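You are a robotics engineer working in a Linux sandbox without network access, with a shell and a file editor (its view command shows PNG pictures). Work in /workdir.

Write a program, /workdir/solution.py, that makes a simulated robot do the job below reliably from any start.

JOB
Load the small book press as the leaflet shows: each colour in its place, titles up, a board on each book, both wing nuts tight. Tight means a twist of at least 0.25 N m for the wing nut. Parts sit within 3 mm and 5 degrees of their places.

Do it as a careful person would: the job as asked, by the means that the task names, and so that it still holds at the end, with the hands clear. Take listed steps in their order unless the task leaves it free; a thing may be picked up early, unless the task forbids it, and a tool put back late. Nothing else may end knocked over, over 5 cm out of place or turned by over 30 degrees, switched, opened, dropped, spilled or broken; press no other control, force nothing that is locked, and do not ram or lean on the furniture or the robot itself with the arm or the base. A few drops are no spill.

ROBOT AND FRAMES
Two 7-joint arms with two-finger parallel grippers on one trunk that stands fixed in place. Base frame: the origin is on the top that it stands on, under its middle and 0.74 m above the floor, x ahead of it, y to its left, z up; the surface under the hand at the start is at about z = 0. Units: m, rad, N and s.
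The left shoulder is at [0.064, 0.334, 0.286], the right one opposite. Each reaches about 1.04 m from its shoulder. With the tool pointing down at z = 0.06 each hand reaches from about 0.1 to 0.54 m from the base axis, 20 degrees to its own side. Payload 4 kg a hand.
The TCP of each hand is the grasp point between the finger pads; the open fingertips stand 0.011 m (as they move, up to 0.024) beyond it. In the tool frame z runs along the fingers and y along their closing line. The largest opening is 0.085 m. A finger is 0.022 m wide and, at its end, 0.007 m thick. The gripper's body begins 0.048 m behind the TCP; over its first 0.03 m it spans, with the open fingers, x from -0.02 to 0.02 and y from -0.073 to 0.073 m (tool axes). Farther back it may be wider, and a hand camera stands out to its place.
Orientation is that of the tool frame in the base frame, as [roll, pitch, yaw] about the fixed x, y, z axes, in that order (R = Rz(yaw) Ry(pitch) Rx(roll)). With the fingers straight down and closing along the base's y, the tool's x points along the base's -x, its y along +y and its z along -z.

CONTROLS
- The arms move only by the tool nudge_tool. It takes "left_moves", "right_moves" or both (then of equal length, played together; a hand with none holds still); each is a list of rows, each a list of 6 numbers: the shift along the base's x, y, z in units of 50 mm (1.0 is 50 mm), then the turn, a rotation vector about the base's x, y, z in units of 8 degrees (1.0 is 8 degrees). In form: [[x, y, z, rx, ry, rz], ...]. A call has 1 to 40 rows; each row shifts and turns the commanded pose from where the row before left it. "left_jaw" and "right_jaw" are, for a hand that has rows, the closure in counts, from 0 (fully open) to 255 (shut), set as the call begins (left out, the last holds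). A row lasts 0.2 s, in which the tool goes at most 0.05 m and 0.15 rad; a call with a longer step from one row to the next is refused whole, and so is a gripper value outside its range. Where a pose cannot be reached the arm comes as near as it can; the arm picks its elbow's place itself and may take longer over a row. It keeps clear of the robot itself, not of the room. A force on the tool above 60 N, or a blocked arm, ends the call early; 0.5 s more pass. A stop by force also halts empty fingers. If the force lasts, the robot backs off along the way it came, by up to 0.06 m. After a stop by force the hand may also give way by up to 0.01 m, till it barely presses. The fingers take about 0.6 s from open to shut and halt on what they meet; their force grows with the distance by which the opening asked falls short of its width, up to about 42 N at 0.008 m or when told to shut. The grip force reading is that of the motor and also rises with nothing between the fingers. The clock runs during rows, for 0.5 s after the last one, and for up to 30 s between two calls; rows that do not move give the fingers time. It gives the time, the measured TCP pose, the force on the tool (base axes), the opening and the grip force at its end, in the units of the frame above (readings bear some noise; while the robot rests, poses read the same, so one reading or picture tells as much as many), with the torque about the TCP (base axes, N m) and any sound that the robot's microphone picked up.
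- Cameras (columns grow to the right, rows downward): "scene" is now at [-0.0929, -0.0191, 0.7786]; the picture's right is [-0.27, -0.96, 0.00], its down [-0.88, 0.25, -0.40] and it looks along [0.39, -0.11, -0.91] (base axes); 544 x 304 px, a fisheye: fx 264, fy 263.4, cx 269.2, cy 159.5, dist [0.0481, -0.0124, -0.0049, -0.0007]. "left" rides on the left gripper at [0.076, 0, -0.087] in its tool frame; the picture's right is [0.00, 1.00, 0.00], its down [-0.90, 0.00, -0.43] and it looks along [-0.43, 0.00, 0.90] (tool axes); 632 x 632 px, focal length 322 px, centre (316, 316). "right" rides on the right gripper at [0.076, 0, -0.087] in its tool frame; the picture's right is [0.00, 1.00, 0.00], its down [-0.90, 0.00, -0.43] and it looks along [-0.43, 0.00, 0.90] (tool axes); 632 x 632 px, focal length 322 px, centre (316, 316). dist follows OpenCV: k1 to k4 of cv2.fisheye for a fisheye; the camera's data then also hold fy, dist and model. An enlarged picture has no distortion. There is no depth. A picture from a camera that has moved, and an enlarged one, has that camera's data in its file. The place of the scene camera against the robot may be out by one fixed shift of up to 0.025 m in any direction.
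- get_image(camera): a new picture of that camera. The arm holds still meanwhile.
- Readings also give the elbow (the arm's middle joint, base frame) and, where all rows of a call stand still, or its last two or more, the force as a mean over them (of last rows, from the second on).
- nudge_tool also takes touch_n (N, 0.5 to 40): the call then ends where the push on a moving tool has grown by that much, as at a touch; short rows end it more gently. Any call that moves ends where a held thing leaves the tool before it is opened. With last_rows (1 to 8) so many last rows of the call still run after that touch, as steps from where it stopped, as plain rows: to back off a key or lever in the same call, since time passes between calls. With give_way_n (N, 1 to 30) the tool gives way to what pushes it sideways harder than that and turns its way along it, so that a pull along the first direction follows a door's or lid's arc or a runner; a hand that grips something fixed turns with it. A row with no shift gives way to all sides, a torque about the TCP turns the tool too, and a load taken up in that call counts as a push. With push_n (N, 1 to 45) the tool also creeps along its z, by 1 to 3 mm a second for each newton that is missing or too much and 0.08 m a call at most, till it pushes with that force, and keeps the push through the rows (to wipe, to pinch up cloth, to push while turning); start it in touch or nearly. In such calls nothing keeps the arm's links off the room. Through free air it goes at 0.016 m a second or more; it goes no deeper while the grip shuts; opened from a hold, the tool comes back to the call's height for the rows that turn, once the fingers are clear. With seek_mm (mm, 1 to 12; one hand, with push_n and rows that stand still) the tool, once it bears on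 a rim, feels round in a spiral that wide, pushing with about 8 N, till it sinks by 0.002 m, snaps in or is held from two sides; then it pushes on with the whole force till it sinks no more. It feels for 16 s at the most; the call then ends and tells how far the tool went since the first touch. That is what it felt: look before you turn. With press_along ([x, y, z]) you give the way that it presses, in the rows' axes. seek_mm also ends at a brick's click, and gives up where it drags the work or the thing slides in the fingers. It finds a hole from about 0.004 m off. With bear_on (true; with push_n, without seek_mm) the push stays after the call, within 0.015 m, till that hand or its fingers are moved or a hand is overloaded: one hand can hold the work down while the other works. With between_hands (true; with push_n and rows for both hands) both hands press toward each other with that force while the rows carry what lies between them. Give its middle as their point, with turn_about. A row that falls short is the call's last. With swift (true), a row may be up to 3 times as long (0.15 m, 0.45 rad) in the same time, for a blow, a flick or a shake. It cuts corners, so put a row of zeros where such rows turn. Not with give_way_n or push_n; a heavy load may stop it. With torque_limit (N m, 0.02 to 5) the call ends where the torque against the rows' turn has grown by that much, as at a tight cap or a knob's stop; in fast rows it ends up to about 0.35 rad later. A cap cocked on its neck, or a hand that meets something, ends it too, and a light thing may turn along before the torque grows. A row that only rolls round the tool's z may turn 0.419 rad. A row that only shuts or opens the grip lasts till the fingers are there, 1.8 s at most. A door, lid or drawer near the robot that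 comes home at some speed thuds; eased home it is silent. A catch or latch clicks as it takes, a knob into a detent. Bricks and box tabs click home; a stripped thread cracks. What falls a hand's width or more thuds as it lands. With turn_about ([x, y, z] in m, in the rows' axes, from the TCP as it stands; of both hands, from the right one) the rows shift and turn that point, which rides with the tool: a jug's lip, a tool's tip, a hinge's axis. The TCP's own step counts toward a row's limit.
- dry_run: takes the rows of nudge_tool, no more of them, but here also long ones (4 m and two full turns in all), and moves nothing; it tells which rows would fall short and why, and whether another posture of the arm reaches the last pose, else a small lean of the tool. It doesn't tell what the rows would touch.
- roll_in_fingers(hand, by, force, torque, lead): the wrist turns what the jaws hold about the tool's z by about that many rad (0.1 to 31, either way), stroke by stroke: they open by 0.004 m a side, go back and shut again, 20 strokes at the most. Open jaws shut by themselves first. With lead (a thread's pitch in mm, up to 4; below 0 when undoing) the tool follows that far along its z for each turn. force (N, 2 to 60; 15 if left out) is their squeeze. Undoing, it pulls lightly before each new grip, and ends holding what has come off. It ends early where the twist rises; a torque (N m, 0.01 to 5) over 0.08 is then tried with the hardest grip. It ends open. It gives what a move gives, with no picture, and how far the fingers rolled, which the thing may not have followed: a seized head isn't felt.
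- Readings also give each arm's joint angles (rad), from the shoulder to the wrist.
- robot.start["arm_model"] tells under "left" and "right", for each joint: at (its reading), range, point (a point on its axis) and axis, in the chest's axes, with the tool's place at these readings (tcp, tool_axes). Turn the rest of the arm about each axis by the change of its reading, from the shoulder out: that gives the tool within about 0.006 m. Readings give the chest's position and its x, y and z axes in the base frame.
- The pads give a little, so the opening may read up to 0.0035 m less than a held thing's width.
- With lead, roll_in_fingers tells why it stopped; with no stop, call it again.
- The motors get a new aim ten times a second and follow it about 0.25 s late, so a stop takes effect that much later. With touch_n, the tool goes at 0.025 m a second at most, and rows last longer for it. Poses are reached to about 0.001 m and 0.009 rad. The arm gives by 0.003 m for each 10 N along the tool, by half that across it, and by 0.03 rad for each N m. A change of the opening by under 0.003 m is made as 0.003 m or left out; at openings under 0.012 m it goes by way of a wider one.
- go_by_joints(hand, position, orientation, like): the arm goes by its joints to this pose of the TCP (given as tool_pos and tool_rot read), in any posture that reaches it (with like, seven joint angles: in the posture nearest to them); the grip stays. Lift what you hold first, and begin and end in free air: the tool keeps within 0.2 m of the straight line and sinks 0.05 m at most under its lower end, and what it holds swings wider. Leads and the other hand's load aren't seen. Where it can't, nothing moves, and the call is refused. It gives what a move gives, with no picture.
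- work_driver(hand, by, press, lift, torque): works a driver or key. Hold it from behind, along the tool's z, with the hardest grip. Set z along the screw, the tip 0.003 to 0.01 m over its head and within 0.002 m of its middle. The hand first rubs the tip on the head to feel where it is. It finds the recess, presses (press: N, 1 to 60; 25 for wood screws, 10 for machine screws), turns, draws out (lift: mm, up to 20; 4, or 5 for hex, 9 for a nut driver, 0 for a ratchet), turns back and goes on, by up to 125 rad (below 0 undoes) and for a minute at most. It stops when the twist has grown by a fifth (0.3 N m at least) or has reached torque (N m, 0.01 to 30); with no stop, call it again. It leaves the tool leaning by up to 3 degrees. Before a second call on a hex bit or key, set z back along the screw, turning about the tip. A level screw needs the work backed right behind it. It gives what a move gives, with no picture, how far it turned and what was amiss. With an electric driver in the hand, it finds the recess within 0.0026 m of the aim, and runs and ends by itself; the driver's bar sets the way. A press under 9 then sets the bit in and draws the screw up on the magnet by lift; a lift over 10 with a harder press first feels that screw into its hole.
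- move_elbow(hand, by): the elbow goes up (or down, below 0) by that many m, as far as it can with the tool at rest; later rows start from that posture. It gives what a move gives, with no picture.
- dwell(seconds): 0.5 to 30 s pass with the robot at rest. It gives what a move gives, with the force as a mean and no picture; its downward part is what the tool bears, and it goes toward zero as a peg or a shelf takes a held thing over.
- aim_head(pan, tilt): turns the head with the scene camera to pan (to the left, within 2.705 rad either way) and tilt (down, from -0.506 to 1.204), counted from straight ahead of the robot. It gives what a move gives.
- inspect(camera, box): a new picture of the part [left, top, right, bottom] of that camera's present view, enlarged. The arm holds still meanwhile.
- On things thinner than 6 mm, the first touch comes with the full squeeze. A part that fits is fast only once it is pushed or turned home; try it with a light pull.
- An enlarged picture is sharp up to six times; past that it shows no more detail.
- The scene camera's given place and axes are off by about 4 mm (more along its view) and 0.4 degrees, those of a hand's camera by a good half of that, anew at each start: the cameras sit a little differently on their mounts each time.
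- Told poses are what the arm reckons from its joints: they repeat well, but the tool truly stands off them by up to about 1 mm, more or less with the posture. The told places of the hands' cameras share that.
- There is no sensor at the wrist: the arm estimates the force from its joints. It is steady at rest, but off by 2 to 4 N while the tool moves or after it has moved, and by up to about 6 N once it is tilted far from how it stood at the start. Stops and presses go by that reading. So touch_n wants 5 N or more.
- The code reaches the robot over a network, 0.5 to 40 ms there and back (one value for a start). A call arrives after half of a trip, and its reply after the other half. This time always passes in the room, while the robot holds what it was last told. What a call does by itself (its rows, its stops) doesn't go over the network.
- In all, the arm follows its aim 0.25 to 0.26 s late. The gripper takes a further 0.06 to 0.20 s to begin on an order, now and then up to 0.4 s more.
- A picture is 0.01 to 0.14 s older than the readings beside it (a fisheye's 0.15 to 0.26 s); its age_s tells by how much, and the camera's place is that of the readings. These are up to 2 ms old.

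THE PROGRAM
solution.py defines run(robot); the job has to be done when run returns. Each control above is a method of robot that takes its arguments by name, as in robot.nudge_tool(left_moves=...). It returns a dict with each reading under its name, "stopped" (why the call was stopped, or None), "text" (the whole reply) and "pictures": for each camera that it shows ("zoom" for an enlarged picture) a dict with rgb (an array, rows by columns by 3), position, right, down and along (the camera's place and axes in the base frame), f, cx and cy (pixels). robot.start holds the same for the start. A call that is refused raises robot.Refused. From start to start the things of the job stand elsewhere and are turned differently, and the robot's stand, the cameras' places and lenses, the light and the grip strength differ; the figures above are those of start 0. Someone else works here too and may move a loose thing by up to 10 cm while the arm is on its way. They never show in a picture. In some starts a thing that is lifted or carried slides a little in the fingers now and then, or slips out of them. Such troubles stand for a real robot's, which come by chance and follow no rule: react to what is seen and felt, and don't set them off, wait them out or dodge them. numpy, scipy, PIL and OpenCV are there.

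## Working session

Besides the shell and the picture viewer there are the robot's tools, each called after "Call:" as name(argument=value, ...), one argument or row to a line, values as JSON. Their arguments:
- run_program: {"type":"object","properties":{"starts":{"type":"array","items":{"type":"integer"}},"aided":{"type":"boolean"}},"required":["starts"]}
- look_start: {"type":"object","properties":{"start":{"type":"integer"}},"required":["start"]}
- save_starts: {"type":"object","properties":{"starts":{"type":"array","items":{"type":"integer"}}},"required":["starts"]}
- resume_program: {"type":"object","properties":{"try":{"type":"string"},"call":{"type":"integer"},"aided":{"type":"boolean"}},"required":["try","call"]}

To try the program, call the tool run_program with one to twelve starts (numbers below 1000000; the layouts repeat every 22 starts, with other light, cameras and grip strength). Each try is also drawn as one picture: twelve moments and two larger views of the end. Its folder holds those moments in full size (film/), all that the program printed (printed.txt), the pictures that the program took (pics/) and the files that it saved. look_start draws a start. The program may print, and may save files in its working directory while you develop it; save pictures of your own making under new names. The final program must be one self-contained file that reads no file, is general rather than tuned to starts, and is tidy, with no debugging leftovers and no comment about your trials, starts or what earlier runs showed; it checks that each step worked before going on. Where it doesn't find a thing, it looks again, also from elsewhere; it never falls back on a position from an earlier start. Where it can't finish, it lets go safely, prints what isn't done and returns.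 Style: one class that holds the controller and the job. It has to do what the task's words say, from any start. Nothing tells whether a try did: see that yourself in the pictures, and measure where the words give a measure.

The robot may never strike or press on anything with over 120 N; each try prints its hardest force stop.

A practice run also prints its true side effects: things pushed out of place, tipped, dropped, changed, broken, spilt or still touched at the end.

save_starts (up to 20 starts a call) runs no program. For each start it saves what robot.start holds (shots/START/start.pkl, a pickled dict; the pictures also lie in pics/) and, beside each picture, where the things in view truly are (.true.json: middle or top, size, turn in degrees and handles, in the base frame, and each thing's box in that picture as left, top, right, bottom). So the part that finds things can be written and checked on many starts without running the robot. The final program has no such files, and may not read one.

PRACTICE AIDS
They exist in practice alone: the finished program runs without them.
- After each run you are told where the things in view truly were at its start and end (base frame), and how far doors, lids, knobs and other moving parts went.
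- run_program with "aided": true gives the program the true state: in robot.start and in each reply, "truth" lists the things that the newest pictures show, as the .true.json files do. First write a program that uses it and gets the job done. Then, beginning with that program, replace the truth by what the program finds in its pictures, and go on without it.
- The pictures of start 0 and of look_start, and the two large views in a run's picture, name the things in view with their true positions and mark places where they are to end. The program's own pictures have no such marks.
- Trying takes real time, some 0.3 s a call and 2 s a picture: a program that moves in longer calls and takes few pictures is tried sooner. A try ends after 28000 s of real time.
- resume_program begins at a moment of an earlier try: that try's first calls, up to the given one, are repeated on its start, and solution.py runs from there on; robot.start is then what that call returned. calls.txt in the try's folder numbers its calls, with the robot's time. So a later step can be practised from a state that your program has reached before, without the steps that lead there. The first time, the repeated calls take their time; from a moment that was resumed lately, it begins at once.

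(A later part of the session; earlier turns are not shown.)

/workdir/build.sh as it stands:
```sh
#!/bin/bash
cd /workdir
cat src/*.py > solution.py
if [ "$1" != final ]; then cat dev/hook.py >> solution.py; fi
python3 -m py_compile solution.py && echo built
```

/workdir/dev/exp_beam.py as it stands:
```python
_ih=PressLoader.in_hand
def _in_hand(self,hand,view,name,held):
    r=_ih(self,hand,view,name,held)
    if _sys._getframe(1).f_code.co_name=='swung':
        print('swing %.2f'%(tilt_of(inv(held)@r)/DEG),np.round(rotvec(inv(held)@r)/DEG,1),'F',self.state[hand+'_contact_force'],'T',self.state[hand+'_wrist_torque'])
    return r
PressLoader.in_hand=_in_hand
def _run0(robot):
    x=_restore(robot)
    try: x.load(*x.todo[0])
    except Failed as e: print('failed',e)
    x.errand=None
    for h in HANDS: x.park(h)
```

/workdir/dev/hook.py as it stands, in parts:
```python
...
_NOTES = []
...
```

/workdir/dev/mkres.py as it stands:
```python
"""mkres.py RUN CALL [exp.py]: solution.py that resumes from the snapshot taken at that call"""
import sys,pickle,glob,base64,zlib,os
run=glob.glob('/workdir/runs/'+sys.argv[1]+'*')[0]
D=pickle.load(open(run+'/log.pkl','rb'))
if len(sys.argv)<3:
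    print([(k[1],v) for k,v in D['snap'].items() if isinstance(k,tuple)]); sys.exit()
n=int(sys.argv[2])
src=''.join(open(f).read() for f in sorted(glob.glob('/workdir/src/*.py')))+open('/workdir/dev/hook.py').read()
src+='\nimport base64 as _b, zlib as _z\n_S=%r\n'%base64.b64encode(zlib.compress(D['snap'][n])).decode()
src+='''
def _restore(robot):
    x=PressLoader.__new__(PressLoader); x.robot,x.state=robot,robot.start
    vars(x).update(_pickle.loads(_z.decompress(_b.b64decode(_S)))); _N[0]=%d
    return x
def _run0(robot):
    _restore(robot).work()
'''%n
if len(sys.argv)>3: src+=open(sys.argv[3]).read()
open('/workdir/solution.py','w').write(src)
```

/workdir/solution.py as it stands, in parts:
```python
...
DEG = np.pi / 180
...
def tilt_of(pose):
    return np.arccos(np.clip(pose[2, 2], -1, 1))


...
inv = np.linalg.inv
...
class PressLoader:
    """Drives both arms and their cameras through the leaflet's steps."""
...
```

```bash
cd /workdir && sed -n 520,910p src/e_job.py
```

```text
                yield pose, 3 * apart(spot, part.pose) + 0.5 * (yaw % 180 != 0) + 2 * facing_arm

    def rearrange(self, part):
        """Moves a part to a free spot and lays it right side up, or as near to that as the wrist can
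        turn it in one go. Tells whether there was a way."""
        flat = [(0, 0)] + [(180, 0)] * (kind_of(part.name) not in ("book", "nut"))
        choices = [flat]
        for lean in (35, 45, 90):
            turns = [(lean, 0), (-lean, 0)] + [(0, lean), (0, -lean)] * (kind_of(part.name) in SLABS)
            if tilt_of(part.pose) > (lean + 15) * DEG:
                choices.append([(roll + over, pitch) for roll, pitch in turns for over, _ in flat])
        for rests, hand in product(choices, self.hands_for(part.pose[:2, 3])):
            if plan := self.plan(hand, part, list(self.free_spots(hand, part, rests)), exact=False):
                if (held := self.take(plan)) is not None:
                    self.put_down(hand, plan.goal @ inv(held))
                return True
        return False

    def make_way(self, part):
        """Does something about a part that cannot be loaded as it lies, or about what is in its way."""
        size = size_of(part.name)
        near = [each for each in without(self.loose, part)
                if gaps(part.pose, size, cloud(each.pose, size_of(each.name))).min() < 0.04]
        near.sort(key=lambda each: apart(each.pose, part.pose))
        if not any(self.rearrange(each) for each in [part] + near):
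            self.blocked = []
            raise Failed(f"there is no way to grip the {part.name}")

    # ------------------------------------------------------------ putting it in its place

    def stack(self, hand, name, held, place):
        """Lays a book or a board on its stack."""
        self.travel(hand, overhead(self.press[hand] @ place @ inv(held)))
        view = self.look(hand)
        held = self.in_hand(hand, view, name, held)
        target = self.see_press(hand, [view]) @ place
        floor = floor_of(name, target) - 2 * MM
        if crowding(target @ inv(held), self.errand.width, floor, self.obstacles(hand)) >= NO_WAY:
            raise Failed(f"the {name} has slid too far in the fingers")
        self.descend(hand, raised(target @ inv(held), 6 * MM))
        view = past_fence(self.look(hand, box_of(self.tool(hand) @ held, size_of(name))), self.press[hand])
        held = self.in_hand(hand, view, name, held)
        goal = target @ inv(held)
        self.move(hand, raised(goal, 3 * MM))
        for tries_left in (3, 2, 1, 0):
            self.lower(hand, raised(self.aim[hand], goal[2, 3] - self.tool(hand)[2, 3] - 1.5 * MM))
            miss = (self.tool(hand) @ held - target)[:3, 3]
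            if np.hypot(*miss[:2]) < 0.8 * MM or not tries_left:
                break
            self.nudge(hand, [[0, 0, 3.5 * MM, 0, 0, 0], [*-0.8 * miss[:2], 0, 0, 0, 0], [0] * 6])
        if miss[2] > 2.5 * MM or not self.holds(hand, self.errand.width):
            raise Failed(f"the {name} did not come down on its stack")

    def sight_post(self, hand, name, held, top):
        """Holds a part beside the posts, and measures it and the tip of a post in one picture.
        Tells the press's pose, that post's place in it, and the part's pose in the tool's frame."""
        aside = frame(0, 0.035, -0.012) if name == "beam" else frame(-0.04, 0, -0.012)
        self.travel(hand, self.press[hand] @ top @ inv(held) @ aside)
        press, side = self.press[hand], np.sign(top[0, 3])
        if name == "beam":
            view = self.look(hand)
            held = self.in_hand(hand, view, name, held)
            press = self.see_press(hand, [view])
            side = np.sign(carry(inv(press), view.camera[:3, 3])[0])
        tip, part = press @ frame(side * POST_X, 0, POST_TOP - 0.015), box_of(self.tool(hand) @ held, size_of(name))
        if name == "beam":
            view = self.look(hand, box_of(tip, np.array([0.06, 0.06, 0.015])))
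            hide(view, part)
        else:
            view = self.look(hand, np.vstack([box_of(tip, np.full(3, 0.015)), part]))
            held = self.in_hand(hand, view, name, held)
        found = press_by_post(view, press, side)
        if found.support < 0.4:
            raise Failed("the post is not where it was")
        return found.pose, frame(side * POST_X), held

    def swung(self, hand, name, held):
        """Whether the beam has tipped in the fingers, as it does with little force if one hole misses its post."""
        return name == "beam" and tilt_of(inv(held) @ self.in_hand(hand, self.look(hand), name, held)) > 1.2 * DEG

    def thread(self, hand, name, held, place):
        """Lowers the beam, a collar or a nut over the posts as far as it slides; tells where it then is."""
        top = raised(place, POST_TOP - place[2, 3])
        for skew in (0, 0.6, -0.6, 0, 1.2, -1.2):  # feels for the post that is not in the picture
            press, post, held = self.sight_post(hand, name, held, top)
            press = press @ post @ frame(yaw=skew * DEG) @ inv(post)
            goal = press @ top @ inv(held)
            self.move(hand, raised(goal, 8 * MM))
            holes = carry(held, [[side * POST_X * (name == "beam"), 0, 0] for side in (-1, 1)])
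            self.settle(hand, raised(goal, 3 * MM), holes, 0.4 * MM)
            if self.lower(hand, raised(goal, -5.5 * MM)) < 2 * MM and not self.swung(hand, name, held):
                break
        else:
            raise Failed(f"the {name} does not go over the post")
        if name == "nut":
            depth = 11 * MM - self.lower(hand, raised(goal, -11 * MM), force=6)
            return raised(press @ top, -depth)
        goal = press @ place @ inv(held)
        self.lower(hand, raised(goal, 3 * MM), 3 * MM, 10)
        if self.lower(hand, raised(goal, -2 * MM)) > 8 * MM or not self.holds(hand, self.errand.width):
            raise Failed(f"the {name} did not come down to its place")
        return press @ place

    def press_home(self, hand):
        """Presses the beam onto both stacks with shut fingers, since it may hang tilted on the posts."""
        name, place = self.loaded[-1]
        top, heading = self.press[hand] @ place @ frame(z=size_of(name)[2]), yaw_of(self.aim[hand])
        self.jaws(hand, 0)
        for side in (-1, 1):
            goal = frame(*carry(top, [side * 55 * MM, 0, fingertip(0)]), heading) @ DOWN
            self.move(hand, raised(goal, 0.04))
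            self.lower(hand, raised(goal, 12 * MM), 5 * MM)
            high = self.lower(hand, raised(goal, -2.5 * MM), force=25) - 2.5 * MM
            self.move(hand, raised(goal, 0.04))
            if high > 3 * MM:
                self.todo.insert(0, self.loaded.pop())
                self.loose.append(SimpleNamespace(name=name, pose=self.press[hand] @ place))
                raise Failed("the beam does not lie on both stacks")
        self.travel(hand, overhead(self.aim[hand]), self.errand.opening)

    def stray(self, hand, entry, tolerance):
        """Measures a loaded part from straight above, where the layers under it do not show, and in
        doubt from the sides as well. Tells what is seen of it unless it lies in its place."""
        name, place = entry
        freedom = [0.005, 0.005, 0.001, 0.005, 0.005, 0.1]
        above = [(size_of(each), over) for each, over in self.loaded if each == "beam" and over[2, 3] > place[2, 3]]
        views, least = [], SURE if name == "collar" else CERTAIN
        for manner in ({"rolls": [wrist_roll(hand, self.aim[hand])], "aside": 0}, {}):
            more = self.orbit(hand, (self.press[hand] @ place)[:2, 3], box_of(self.press[hand], BASE), **manner)
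            press = self.see_press(hand, more)
            for view, (size, over) in product(more, above):
                hide(view, box_of(press @ over, size + 2 * MM))
            views += [past_fence(view, press) for view in more]
            starts = shifts_of(press @ place, (3, 4)) if above else shifts_of(press @ place)
            part = measure(views, name, best_fit(views, name, starts, freedom, 3 * MM).pose, freedom, 1 * MM)
            part.place = press @ place
            error = inv(part.place) @ part.pose
            if part.support > least and np.hypot(*error[:2, 3]) < tolerance and angle_of(error) < 3 * DEG:
                return None
            if above and part.support > FULL:
                break
        return part

    def review(self, hand, entry):
        """If a loaded part does not lie in its place, it is to be done again."""
        tolerance = min(1.3 + 0.3 * self.tries[len(self.loaded) - 1], 2.5) if kind_of(entry[0]) in SLABS else 4
        if part := self.stray(hand, entry, tolerance * MM):
            self.loaded, self.todo = without(self.loaded, entry), [entry] + self.todo
            if part.support > CERTAIN:
                self.loose.append(part)
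            else:
                self.hunt(part.name, part.pose[:2, 3])

    def load(self, name, place):
        """Takes a part to its place, or else does what has to be done before it can be."""
        parts = self.locate(name)
        turns = [turned(name, *turn) for turn in ALIKE[kind_of(name)]]
        plans = (self.plan(hand, part, [(self.press[hand] @ place @ turn, 0) for turn in turns], exact=True)
                 for part in parts for hand in self.hands_for(part.pose[:2, 3]))
        plan = next(filter(None, plans), None)
        if plan is None:
            self.make_way(parts[0])
            return
        if (held := self.take(plan)) is None:
            return
        hand, placed = plan.hand, inv(self.press[plan.hand]) @ plan.goal
        if kind_of(name) in SLABS:
            self.stack(hand, name, held, placed)
        else:
            pose = self.thread(hand, name, held, placed)
        self.errand.origin = None
        self.loaded.append(self.todo.pop(0))
        if name == "nut":
            self.turn_nut(hand, pose, 3.5 * THREAD_PITCH)
        else:
            self.release(hand, plan.grip.width + 8 * MM)
            if name == "beam":
                self.press_home(hand)
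            self.review(hand, self.loaded[-1])
        self.errand = None

    # ------------------------------------------------------------ the wing nuts

    def see_nut(self, hand, entry):
        """The pose of a nut on its post. Its height shows in where the post's tip stands in its bore."""
        self.make_room(hand)
        seat = self.press[hand] @ entry[1]
        for roll in (0.7, -0.9, 2.2):
            self.travel(hand, pointing_down(hand, [*seat[:2, 3], CARRY_HEIGHT + 0.01], roll), PAST_WINGS)
            nut = nut_on_post(self.look(hand, box_of(seat, np.array([0.052, 0.052, 0.03]))), seat)
            if nut is not None:
                return nut
        self.loaded, self.todo = without(self.loaded, entry), [entry]
        raise Failed("a wing nut is not on its post")

    def reach_nut(self, hand, nut, sense):
        """Brings the open fingers down to both sides of a nut's hub, turned so that their edges will
        stand just behind the wings: the pads alone would slip round the hub under load."""
        self.errand = errand_of(hand, None, PAST_WINGS)
        self.jaws(hand, PAST_WINGS)
        grip = min((nut @ frame(z=TIP_RISE["nut"] + fingertip(2 * HUB_RADIUS), yaw=yaw - sense * WING_SLACK) @ DOWN
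                    for yaw in (0, np.pi)), key=lambda grip: abs(wrist_roll(hand, grip) - sense * 0.8))
        self.descend(hand, grip)
        self.settle(hand, grip, np.zeros((1, 3)), 0.4 * MM)

    def wind_nut(self, hand, sink):
        """Turns a nut stroke by stroke until it has sunk so far (or risen, below 0) or resists; keeps hold of it."""
        sense, angle, free = np.sign(sink), abs(sink) / THREAD_PITCH * 2 * np.pi, True
        while angle > 0.05 and free:
            if sense * self.roll(hand) < -1.2:
                self.jaws(hand, PAST_WINGS)
                self.spin(hand, -sense * np.pi, 0.4)
            self.jaws(hand, 0)
            if not self.holds(hand, 2 * HUB_RADIUS):
                raise Failed("the wing nut is not in the fingers")
            stroke = min(angle, sense * self.roll(hand) + np.pi / 2)
            self.nudge(hand, [[0, 0, -sense * THREAD_PITCH * stroke / (2 * np.pi), 0, 0, 0]])
            free = self.spin(hand, sense * stroke, 0.2, torque_limit=TWIST_AIM if sense > 0 else 3 * TWIST_AIM)
            angle -= stroke

    def leave_nut(self, hand):
        self.jaws(hand, PAST_WINGS)
        self.move(hand, overhead(self.aim[hand]), stride=0.02)

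    def turn_nut(self, hand, nut, sink):
        self.reach_nut(hand, nut, np.sign(sink))
        self.wind_nut(hand, sink)
        self.leave_nut(hand)

    def pull_tight(self, hand, nut, sink):
        """Turns a nut until it resists and then on in short steps; tells the twist that it holds."""
        self.reach_nut(hand, nut, 1)
        idle = self.torque(hand, [0.03, -0.03] * 3)  # the reading is off anew after each move
        self.wind_nut(hand, sink)
        for _ in range(5):
            if (twist := self.torque(hand) - idle) < TWIST_TIGHT + 0.1:
                self.spin(hand, 0.06 if twist < TWIST_TIGHT / 2 else 0.03, 0.06)
        twist = np.mean([self.torque(hand), self.torque(hand, [0])]) - idle
        self.leave_nut(hand)
        return twist

    def tighten(self, hand):
        """Tightens the nuts by turns so that the beam stays level: one that bears askew can squeeze
        the layers aside."""
        tight_in_a_row = 0
        for visit in range(16):
            entry = self.loaded[visit % 2 - 2]
            nut = self.see_nut(hand, entry)
            gap = nut[2, 3] - (self.press[hand] @ entry[1])[2, 3]
            if visit >= len(NUT_GAPS):
                twist = self.pull_tight(hand, nut, max(gap, 0) + THREAD_PITCH)
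                tight_in_a_row = tight_in_a_row + 1 if twist > TWIST_TIGHT else 0
            elif gap > NUT_GAPS[visit]:
                self.turn_nut(hand, nut, gap - NUT_GAPS[visit])
            if tight_in_a_row == 2:
                self.tight, self.errand = True, None
                return
        raise Failed("the wing nuts do not come tight")

    def set_right(self, hand, board):
        """Takes a board by its ends, astride the eased beam, lifts it off its book and lays it in its place."""
        length = SIZE["board"][1]
        grip = min((frame(z=TIP_RISE["board"] + fingertip(length), yaw=yaw) @ DOWN for yaw in (0, np.pi)),
                   key=lambda grip: strain(hand, board.place @ grip))
        take, goal = level(board.pose) @ grip, level(board.place) @ grip
        take[2, 3] = goal[2, 3]
        points = corners(*SIZE["board"][:2] / 2, 0)
        self.errand = errand_of(hand, None, OPEN)
        self.travel(hand, take, OPEN)
        self.settle(hand, take, points, 0.6 * MM)
        self.jaws(hand, length - 10 * MM)
        if not self.holds(hand, length):
            raise Failed("the board is not in the fingers")
        self.move(hand, raised(take, 1 * MM), raised(goal, 1 * MM), stride=1 * MM)
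        self.settle(hand, raised(goal, 1 * MM), points, 0.6 * MM)
        self.lower(hand, goal)
        self.release(hand, OPEN)
        self.errand = None

    def close(self):
        """Tightens the nuts and checks the boards under the beam. If one has wandered, the nuts are eased for it."""
        nuts, boards = self.loaded[-2:], [entry for entry in self.loaded if entry[0] == "board"][-2:]
        hand = min(HANDS, key=lambda hand: max(
            abs(np.linalg.norm(from_shoulder(hand, self.press[hand] @ place @ DOWN)) - 0.45) for _, place in nuts))
        if not self.tight:
            self.tighten(hand)
        strays = [board for entry in boards if (board := self.stray(hand, entry, 2.5 * MM))]
        self.square = not strays
        self.ended = self.tries["easing"] == 3 or not any(board.support > CERTAIN for board in strays)
        if self.ended:
            return
        print("Setback: a board under the beam is out of its place.")
        self.tight = False
        self.tries["easing"] += 1
        for entry, turns in zip(nuts * 2, (0.4, 2, 1.6)):
            self.turn_nut(hand, self.see_nut(hand, entry), -turns * THREAD_PITCH)
        for entry in boards * 2:
            if (board := self.stray(hand, entry, 1.3 * MM)) and board.support > CERTAIN:
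                self.set_right(hand, board)

    # ------------------------------------------------------------ the whole job

    def prepare(self):
        self.find_press()
        self.press["left"] = self.calibrate("left", self.press["left"])
        self.press["right"] = self.calibrate("right", self.press["left"])
        self.survey(dict(self.todo))
        grouped = [part.pose for part in self.loose
                   if sum(apart(part.pose, each.pose) < 0.13 for each in self.loose) > 1]
        points = np.array(grouped + [self.berth(hand) for hand in HANDS])[:, :2, 3]
        self.area = points.min(0), points.max(0)
        self.loose = list(filter(self.believable, self.loose))
        self.spots = [(part.pose, size_of(part.name)) for part in self.loose]
        for hand in HANDS:
            if tray := [box_of(*spot) for spot in self.spots if self.hands_for(spot[0][:2, 3])[0] == hand]:
                low, high = np.min(tray, (0, 1)), np.max(tray, (0, 1))
                self.spots.append((frame(*(low + high)[:2] / 2, TRAY_FLOOR), high - low + 0.03))

    def let_go(self):
        """Puts back what a hand still holds, and draws the hand up; tells where a part may be now."""
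        hand, origin = self.errand.hand, self.errand.origin
        if origin is not None and self.holds(hand, self.errand.width):
            self.put_down(hand, origin)
        self.release(hand, self.errand.opening)
        return carry(self.tool(hand), [0, 0, 0.03])

    def recover(self):
        """After a setback or a rearranging: lets go, looks for the part, and checks the press and its load."""
        point = self.let_go()
        errand, self.errand = self.errand, None
        if errand.name and self.missing(errand.name) > 0:
            self.hunt(errand.name, point)
        press = self.press[errand.hand]
        views = self.orbit(errand.hand, press[:2, 3], box_of(press, np.r_[BASE[:2], POST_TOP]))
        try:
            self.see_press(errand.hand, views)
        except Failed:
            self.find_press()
        for entry in [entry for entry in self.loaded[-3:] if self.uppermost(entry)]:
            self.review(errand.hand, entry)

    def uppermost(self, entry):
        name, place = entry
        return (kind_of(name) in SLABS and not self.covered(name, self.press["left"] @ place)
                and not any(over[2, 3] > place[2, 3] and over[0, 3] * place[0, 3] >= 0 for _, over in self.loaded))

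    def work(self):
        while not self.ended:
            step = len(self.loaded) if self.spots else "start"
            self.tries[step] += 1
            try:
                if self.errand:
                    self.recover()
                elif not self.spots:
                    self.prepare()
                elif self.todo:
                    self.load(*self.todo[0])
                else:
                    self.close()
            except Exception as failure:  # whatever went wrong, the hand must still let go safely
                print(f"Setback: {failure}.")
                self.tries[step] += 4 * (self.errand is None)
            self.ended |= self.tries[step] > 24

    def run(self):
        self.work()
        try:
            if self.errand:
                self.let_go()
            for hand in self.press:
                self.park(hand)
        except (Failed, self.robot.Refused) as failure:
            print(f"The hands are not parked: {failure}.")
        if self.square:
            print("The press is loaded and both wing nuts are tight.")
        elif self.tight:
            print("Not done: the wing nuts are tight, but the boards under the beam were not seen in their places.")
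        else:
            print("Not done: " + "".join(f"load the {name}, " for name, _ in self.todo) + "tighten the wing nuts.")


def run(robot):
    PressLoader(robot).run()
```

```bash
cd /workdir && cat src/a_geom.py src/b_const.py dev/hook.py dev/meas.py; ls runs | tail -8
```

```text
"""Loads the small book press: books, boards, beam, collars and wing nuts."""
import heapq
from collections import Counter
from contextlib import suppress
from functools import lru_cache
from itertools import product
from types import SimpleNamespace

import cv2
import numpy as np
from scipy.optimize import differential_evolution
from scipy.spatial.transform import Rotation

MM = 0.001
DEG = np.pi / 180


def frame(x=0.0, y=0.0, z=0.0, yaw=0.0):
    """A level pose as a 4 x 4 matrix."""
    c, s = np.cos(yaw), np.sin(yaw)
    return np.array([[c, -s, 0, x], [s, c, 0, y], [0, 0, 1, z], [0, 0, 0, 1.0]])


def screw(shift, turn):
    """The pose made of a shift and a rotation vector."""
    pose = frame(*shift)
    pose[:3, :3] = Rotation.from_rotvec(turn).as_matrix()
    return pose


def rotvec(pose):
    return Rotation.from_matrix(pose[:3, :3]).as_rotvec()


def angle_of(pose):
    return np.linalg.norm(rotvec(pose))


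def carry(pose, points):
    """Points of a pose's own frame, in the frame that the pose is given in."""
    return np.asarray(points, float) @ pose[:3, :3].T + pose[:3, 3]


def yaw_of(pose):
    return np.arctan2(pose[1, 0], pose[0, 0])


def wrap(angle, period=2 * np.pi):
    return (angle + period / 2) % period - period / 2


def raised(pose, dz):
    return frame(z=dz) @ pose


def level(pose):
    return frame(*pose[:3, 3], yaw_of(pose))


def tilt_of(pose):
    return np.arccos(np.clip(pose[2, 2], -1, 1))


def apart(a, b):
    """How far two poses lie from each other, seen from above."""
    return np.linalg.norm(a[:2, 3] - b[:2, 3])


inv = np.linalg.inv
DOWN = np.diag([1.0, -1.0, -1.0, 1.0])

# ---------------------------------------------------------------- the press and its parts
# A part's frame has its origin under its middle. The press's x runs from post to post and its
# y points to the fence; a book's y points to the head of its title.

BASE = np.array([240, 110, 22]) * MM
FENCE = np.array([150, 8, 30]) * MM
FENCE_Y = 43 * MM
PATCH = np.array([56.2, 76.2]) * MM
STACK_X = 42 * MM
POST_X, POST_TOP, POST_RADIUS, TIP_RADIUS = 102 * MM, 132 * MM, 4 * MM, 3 * MM
THREAD_PITCH, NUT_SEAT = 1.25 * MM, 118 * MM
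HUB_RADIUS, HUB_HEIGHT = 10.4 * MM, 12 * MM
WING = np.array([[10.3, 4.3], [17.9, 7.1], [23.4, 17.1], [19.8, 24.6], [12.2, 23.2], [7.1, 12.0]]) * MM
WING_HALF = 2.2 * MM  # half of a wing's thickness
SIZE = {"book": np.array([52, 72, 14]) * MM, "board": np.array([56, 74, 9]) * MM,
        "beam": np.array([236, 34, 18]) * MM, "collar": np.array([24, 24, 9]) * MM,
        "nut": np.array([47, 20.8, 24.6]) * MM}

# The leaflet's layers from the bottom up, left and right as seen with the fence at the back.
LAYERS = [("red", "blue"), ("board", "board"), ("green", "yellow"), ("board", "board"),
          ("purple", "black"), ("board", "board")]
BOOKS = ("red", "blue", "green", "yellow", "purple", "black")
SLABS = ("book", "board")

# Colours as log(red / green) and log(blue / green), and how far glare or shade may scale them.
TINTS = {"red": (1.2, 0.0, 0.4, 1.4), "blue": (-0.62, 0.66, 0.4, 1.6),
         "green": (-0.95, -0.58, 0.4, 1.4), "yellow": (0.2, -1.25, 0.45, 1.6),
         "purple": (0.52, 0.88, 0.35, 1.4), "black": (-0.03, 0.12, 0.0, 1.6),
         "board": (0.14, -0.27, 0.55, 1.7), "beam": (0.46, -0.28, 0.45, 1.6),
         "collar": (0.04, -0.05, 0.0, 2.0), "nut": (0.27, -1.0, 0.5, 1.8),
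         "base": (-0.36, -0.18, 0.3, 1.6), "fence": (0.31, -0.5, 0.5, 1.8)}
PAPER_TINT = np.array([0.04, -0.1])

# The turns (roll, pitch and yaw, in degrees) after which a part fits its place as before.
ALIKE = {"book": [(0, 0, 0)], "nut": [(0, 0, yaw) for yaw in range(0, 360, 30)],
         "collar": list(product((0, 180), [0], range(0, 360, 30))),
         "board": list(product((0, 180), [0], (0, 180))), "beam": list(product((0, 180), [0], (0, 180)))}

# The rolls and pitches at which a part that has fallen is looked for.
SLAB_RESTS = [(0, 0), (25, 0), (55, 0), (90, 0), (0, 25), (0, 55), (0, 90)]
RESTS = {"book": SLAB_RESTS, "board": SLAB_RESTS, "beam": [(0, 0), (30, 0), (90, 0)],
         "collar": [(0, 0), (30, 0), (90, 0)],
         "nut": [(0, 0), (30, 0), (0, 30), (90, -14), (90, 0), (90, 14), (125, 0)]}

TRAY_FLOOR = 3 * MM  # about where the loose parts lie
TRAY_RIM = 14 * MM  # a height that the trays' rims do not reach
TRAY_MARGIN = 42 * MM  # about how far the trays reach beyond the middles of the parts in them
PRINTED = 0.09  # the contrast from which fine strokes count as print
SURE = 0.5  # the share of its edges and colour from which a thing counts as seen
FULL = 0.94  # the share of its edges from which no other pose can fit a thing better
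CERTAIN = 0.67  # the share of its edges that a close look must bear out before a part is reached for

NUT_GAPS = [0.7 * MM, -0.1 * MM, -0.4 * MM]  # over their seats, to which the nuts are run down by turns
TWIST_AIM = 0.75  # N m at which turning a nut ends
TWIST_TIGHT = 0.45  # N m that it must then hold: the 0.25 asked for, and a margin for the reading's error

# ---------------------------------------------------------------- the robot

HANDS = {"left": 1, "right": -1}
SHOULDER = np.array([0.062, 0.333, 0.286])
WRIST_BACK = 0.3095  # from the TCP to the wrist's bend
WRIST_RANGE = (0.252, 0.722)  # from the shoulder to the wrist's bend
HAND_ROOM = 0.2  # between the axes of the two hands
OPEN = 85 * MM
PAST_WINGS = 58 * MM  # an opening at which the fingers turn clear of a nut
WING_SLACK = 0.5  # nearly as far as the shut fingers can turn round a nut's hub before they meet its wings
CARRY_HEIGHT = 0.19  # of the TCP: what it holds then clears the posts
LOOK_HEIGHT = 0.07  # above a grip, for a close look
TIP_RISE = {"book": 2.5 * MM, "board": 1.8 * MM, "beam": 4 * MM, "collar": 1.5 * MM, "nut": 2.5 * MM}
NO_WAY = 10  # the cost from which a grip is of no use


# ================= development hooks (not part of the final program)
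import sys as _sys, pickle as _pickle, traceback as _tb, time as _time
_LOG = []; _N = [0]; _FITS = []
class _Spy:
    def __init__(s, robot):
        s._r = robot; s.start = robot.start; s.Refused = robot.Refused
    def __getattr__(s, name):
        f = getattr(s._r, name)
        def call(**a):
            _N[0] += 1
            try:
                r = f(**a)
            except Exception as e:
                _LOG.append((_N[0], name, a, repr(e))); raise
            keep = {k: v for k, v in r.items() if k != 'pictures'}
            keep['pictures'] = {k: {**v, 'rgb': None} for k, v in (r.get('pictures') or {}).items()}
            _LOG.append((_N[0], name, a, keep))
            if r.get('stopped') and 'as much as was asked' not in str(r['stopped']) and 'left the tool' not in r['stopped'] and 'torque grew' not in r['stopped']: print('  stopped: %s' % r['stopped'][8:90])
            return r
        return call
_fit0 = fit
def fit(views, pose, model, freedom, reach=4 * MM, mount_freedom=None):
    r = _fit0(views, pose, model, freedom, reach, mount_freedom)
    if len(views) == 1:
        v = views[0]; e = find_edges(v, r.pose, model, 0.7 * MM)
        if e is not None:
            _FITS.append(dict(n=_N[0], start=pose, pose=r.pose, support=r.support, camera=v.camera, f=v.f, centre=v.centre, cast=v.cast,
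                              clear=np.packbits(v.clear), uv=pixels(v, carry(inv(v.camera) @ r.pose, e.points)).astype(np.float32),
                              miss=misses(v, r.pose, e)[0].astype(np.float32), weight=e.weight.astype(np.float32), model=model.__qualname__))
    return r
_SNAP = {}
def _snap(method):
    f = getattr(PressLoader, method)
    def g(self, *a, **k):
        _SNAP[_N[0]] = _pickle.dumps({x: y for x, y in vars(self).items() if x not in ('robot', 'state', 'lens')} | {'lens': {h: {**v, 'rgb': [0] * 632} for h, v in self.lens.items()}})
        _SNAP['at', _N[0]] = method
        return f(self, *a, **k)
    setattr(PressLoader, method, g)
for _m in ('load', 'recover', 'close'): _snap(_m)
_HUNTS = []; _hunt0 = PressLoader.hunt
def _hunt(self, name, point):
    _HUNTS.append([_N[0], name, point, _pickle.dumps({x: y for x, y in vars(self).items() if x not in ('robot', 'state', 'lens')})])
    _hunt0(self, name, point); _HUNTS[-1].append(_N[0])
PressLoader.hunt = _hunt
_NOTES = []
def _wrap(method, say):
    f = getattr(PressLoader, method)
    def g(self, *a, **k):
        t = _time.process_time()
        r = f(self, *a, **k)
        say(self, a, r, _time.process_time() - t)
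        return r
    setattr(PressLoader, method, g)
_wrap('pull_tight', lambda s, a, r, t: _NOTES.append('T%.2f' % r))
_wrap('see_nut', lambda s, a, r, t: _NOTES.append('g%.1f@%.0f' % (1e3 * (r[2, 3] - (s.press[a[0]] @ a[1][1])[2, 3]), yaw_of(r) / DEG % 180)))
_wrap('hunt', lambda s, a, r, t: print('hunt', a[0], np.round(a[1][:2], 3), '%.0fs' % t, [(np.round(p.pose[:3, 3], 3).tolist(), round(tilt_of(p.pose) / DEG), round(float(getattr(p, 'support', 0)), 2)) for p in s.loose if p.name == a[0]][-1:]))
_wrap('survey', lambda s, a, r, t: print('survey %.0fs' % t, len(s.loose), 'least merit %.2f' % min([getattr(p, 'merit', 1) for p in s.loose] + [1])))
_wrap('see_clutter', lambda s, a, r, t: print('clutter', len(s.clutter)))
_wrap('rearrange', lambda s, a, r, t: print('rearrange', a[0].name, r))
_measure0 = measure
def measure(views, name, pose, freedom, reach=4 * MM):
    r = _measure0(views, name, pose, freedom, reach)
    if _sys._getframe(1).f_code.co_name == 'stray':
        _l = _sys._getframe(1).f_locals; e = inv(_l['press'] @ _l['place']) @ r.pose
        _REVIEWS.append((_N[0], name, len(views), _l['press'], _l['place'], r.pose, r.support))
        if _l['above'] or np.hypot(*e[:2, 3]) > 0.0013 or r.support < (0.65 if name == 'collar' else 0.8) or angle_of(e) > 1.5 * DEG: _NOTES.append('%s %.1f,%.1f/%.1f/%.2f' % (name[:3], e[0, 3] * 1e3, e[1, 3] * 1e3, angle_of(e) / DEG, r.support))
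    if _sys._getframe(2).f_code.co_name == 'confirm': _MERITS.append((round(float(r.support), 2), name[:3], _N[0]))
    return r
_MERITS = []; _REVIEWS = []; _TRUTH = []
def _truth(tag):
    def say(s, a, r, t):
        if 'truth' in s.robot.start:
            _TRUTH.append((_N[0], tag, s.loaded[-1][0] if s.loaded else '', s.robot.get_image(camera='scene')['truth']))
    return say
for _m in ('review', 'thread', 'press_home', 'turn_nut', 'pull_tight'): _wrap(_m, _truth(_m))
_print0 = print
def print(*a, **k):
    _print0('[%d]' % _N[0], *[x[:75] + x[75:][-12:] if isinstance(x, str) else x for x in a], **k)
_run0 = run
def run(robot):
    t = _time.process_time()
    try:
        _run0(_Spy(robot))
    except Exception:
        _print0(_tb.format_exc()[-1500:])
    _print0(' | '.join(_NOTES), 'least confirms', [m for m in sorted(_MERITS) if 0.4 < m[0] < 0.75][:3])
    _print0('calls', _N[0], 'cpu %.0f' % (_time.process_time() - t))
    _pickle.dump(dict(cov=_COV, log=_LOG, snap=_SNAP, fits=_FITS, hunts=_HUNTS, reviews=_REVIEWS, truth=_TRUTH, start={k: v for k, v in robot.start.items() if k != 'pictures'},
                      lens={k: {**v, 'rgb': None} for k, v in (robot.start.get('pictures') or {}).items()}), open('log.pkl', 'wb'))
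_COV = set()
try:
    _sys.monitoring.use_tool_id(1, 'cov')
    def _line(code, line):
        if code.co_filename == _run0.__code__.co_filename: _COV.add(line)
        return _sys.monitoring.DISABLE
    _sys.monitoring.register_callback(1, _sys.monitoring.events.LINE, _line)
    _sys.monitoring.set_events(1, _sys.monitoring.events.LINE)
except Exception as _e:
    _print0('no coverage', _e)
import numpy as np
def meas(D):
  for k,s in D.items():
    p,sl,b=s.split('|'); p=np.array(p.split(),float); b=np.array(b.split(),float); sl=np.array([t.split() for t in sl.split(',')],float)
    u=42*np.array([np.cos(np.radians(p[2])),np.sin(np.radians(p[2]))])
    e=np.minimum(np.linalg.norm(sl[:,:2]-p[:2]-u,axis=1),np.linalg.norm(sl[:,:2]-p[:2]+u,axis=1))
    print(k,len(sl),'slabs worst',np.sort(e)[-3:].round(1),'beam %.1f mm'%np.linalg.norm(b[:2]-p[:2]))
081_start185
081_start186
081_start187
081_start188
081_start189
081_start190
081_start191
082_start188
```

```bash
cd /workdir && python3 dev/mkres.py 082_start188 306 dev/exp_beam.py && python3 -c "import ast;ast.parse(open('solution.py').read())" && sed -n 300,312p runs/082_start188/calls.txt | cut -c1-200
```

```text
300 521.6 s nudge_tool
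301 523.3 s nudge_tool
302 524.8 s nudge_tool
303 526.3 s nudge_tool
304 528.5 s nudge_tool
305 528.5 s inspect
306 528.6 s get_image
307 528.7 s dry_run
308 535.8 s nudge_tool
309 536.7 s nudge_tool
310 541.1 s nudge_tool
311 541.1 s inspect
312 542.0 s nudge_tool
```

Call:
resume_program(
  try="082_start188",
  call=306,
)

```text
start 188: the program ran to its end; ended at 616 s after 56 calls; force stops 0; side effects: none; picture: runs/083_start188/film.png
truly, at the start (base frame, m): small book press middle [0.322, -0.137, 0.066], turned -144.0 degrees; miniature book middle [0.352, 0.161, 0.011], turned -89.0 degrees; pressing board middle [0.272, -0.328, 0.009], turned -92.0 degrees; miniature book middle [0.256, 0.245, 0.011], turned -94.0 degrees; pressing board middle [0.272, -0.41, 0.009], turned -89.0 degrees; miniature book middle [0.253, 0.081, 0.011], turned -90.0 degrees; pressing board middle [0.272, -0.492, 0.009], turned -87.0 degrees; miniature book middle [0.351, 0.079, 0.011], turned -89.0 degrees; pressing board middle [0.37, -0.328, 0.009], turned -92.0 degrees; miniature book middle [0.254, 0.163, 0.011], turned -94.0 degrees; pressing board middle [0.37, -0.41, 0.009], turned -89.0 degrees; miniature book middle [0.354, 0.243, 0.011], turned -90.0 degrees; pressing board middle [0.37, -0.492, 0.009], turned -87.0 degrees; press beam middle [0.453, -0.41, 0.013], turned -90.0 degrees; steel collar middle [0.433, 0.184, 0.009], turned -91.0 degrees; steel collar middle [0.432, 0.134, 0.009], turned -91.0 degrees
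truly, at the end (base frame, m): small book press middle [0.322, -0.137, 0.066], turned -144.0 degrees; miniature book middle [0.355, -0.113, 0.029], turned -144.0 degrees; pressing board middle [0.288, -0.163, 0.04], turned 36.0 degrees; pressing board middle [0.356, -0.112, 0.086], turned 36.0 degrees; pressing board middle [0.289, -0.162, 0.086], turned 36.0 degrees; miniature book middle [0.288, -0.162, 0.052], turned -144.0 degrees; pressing board middle [0.356, -0.113, 0.063], turned 36.0 degrees; pressing board middle [0.288, -0.162, 0.063], turned 36.0 degrees; miniature book middle [0.288, -0.162, 0.075], turned -144.0 degrees; pressing board middle [0.357, -0.113, 0.04], turned 36.0 degrees; press beam middle [0.322, -0.137, 0.099], turned 36.0 degrees; steel collar middle [0.433, 0.184, 0.009], turned -91.0 degrees; steel collar middle [0.432, 0.134, 0.009], turned -91.0 degrees; wing nut middle [0.434, 0.244, 0.016], turned -91.0 degrees; wing nut middle [0.431, 0.074, 0.016], turned -91.0 degrees; book tray middle [0.337, 0.161, 0.005], turned -91.0 degrees
[324] swing 1.46 [ 0.  -1.5  0.2] F [-0.5, -0.7, 2.2] T [0.13, 0.11, -0.12]
[332] swing 1.60 [ 0.  -1.6  0.2] F [-0.7, -0.2, 2.9] T [-0.12, 0.08, -0.08]
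[345] swing 0.12 [ 0.  -0.1 -0. ] F [-0.2, -0.6, -1.7] T [-0.01, 0.02, -0.07]
 least confirms []
calls 362 cpu 2
```

```bash
cd /workdir && python3 - <<'E'
import sys; sys.path.insert(0,'dev')
s=open('dev/hook.py').read()
if '_in_hand' not in s:
    s=s.replace("_print0 = print\n","""_ih = PressLoader.in_hand
def _in_hand(self, hand, view, name, held):
    r = _ih(self, hand, view, name, held)
    if _sys._getframe(1).f_code.co_name == 'swung': _NOTES.append('sw%.2f' % (tilt_of(inv(held) @ r) / DEG))
    return r
PressLoader.in_hand = _in_hand
_print0 = print
""")
    open('dev/hook.py','w').write(s)
E
./build.sh && python3 -c "import ast;ast.parse(open('solution.py').read())"
```

```text
built
```

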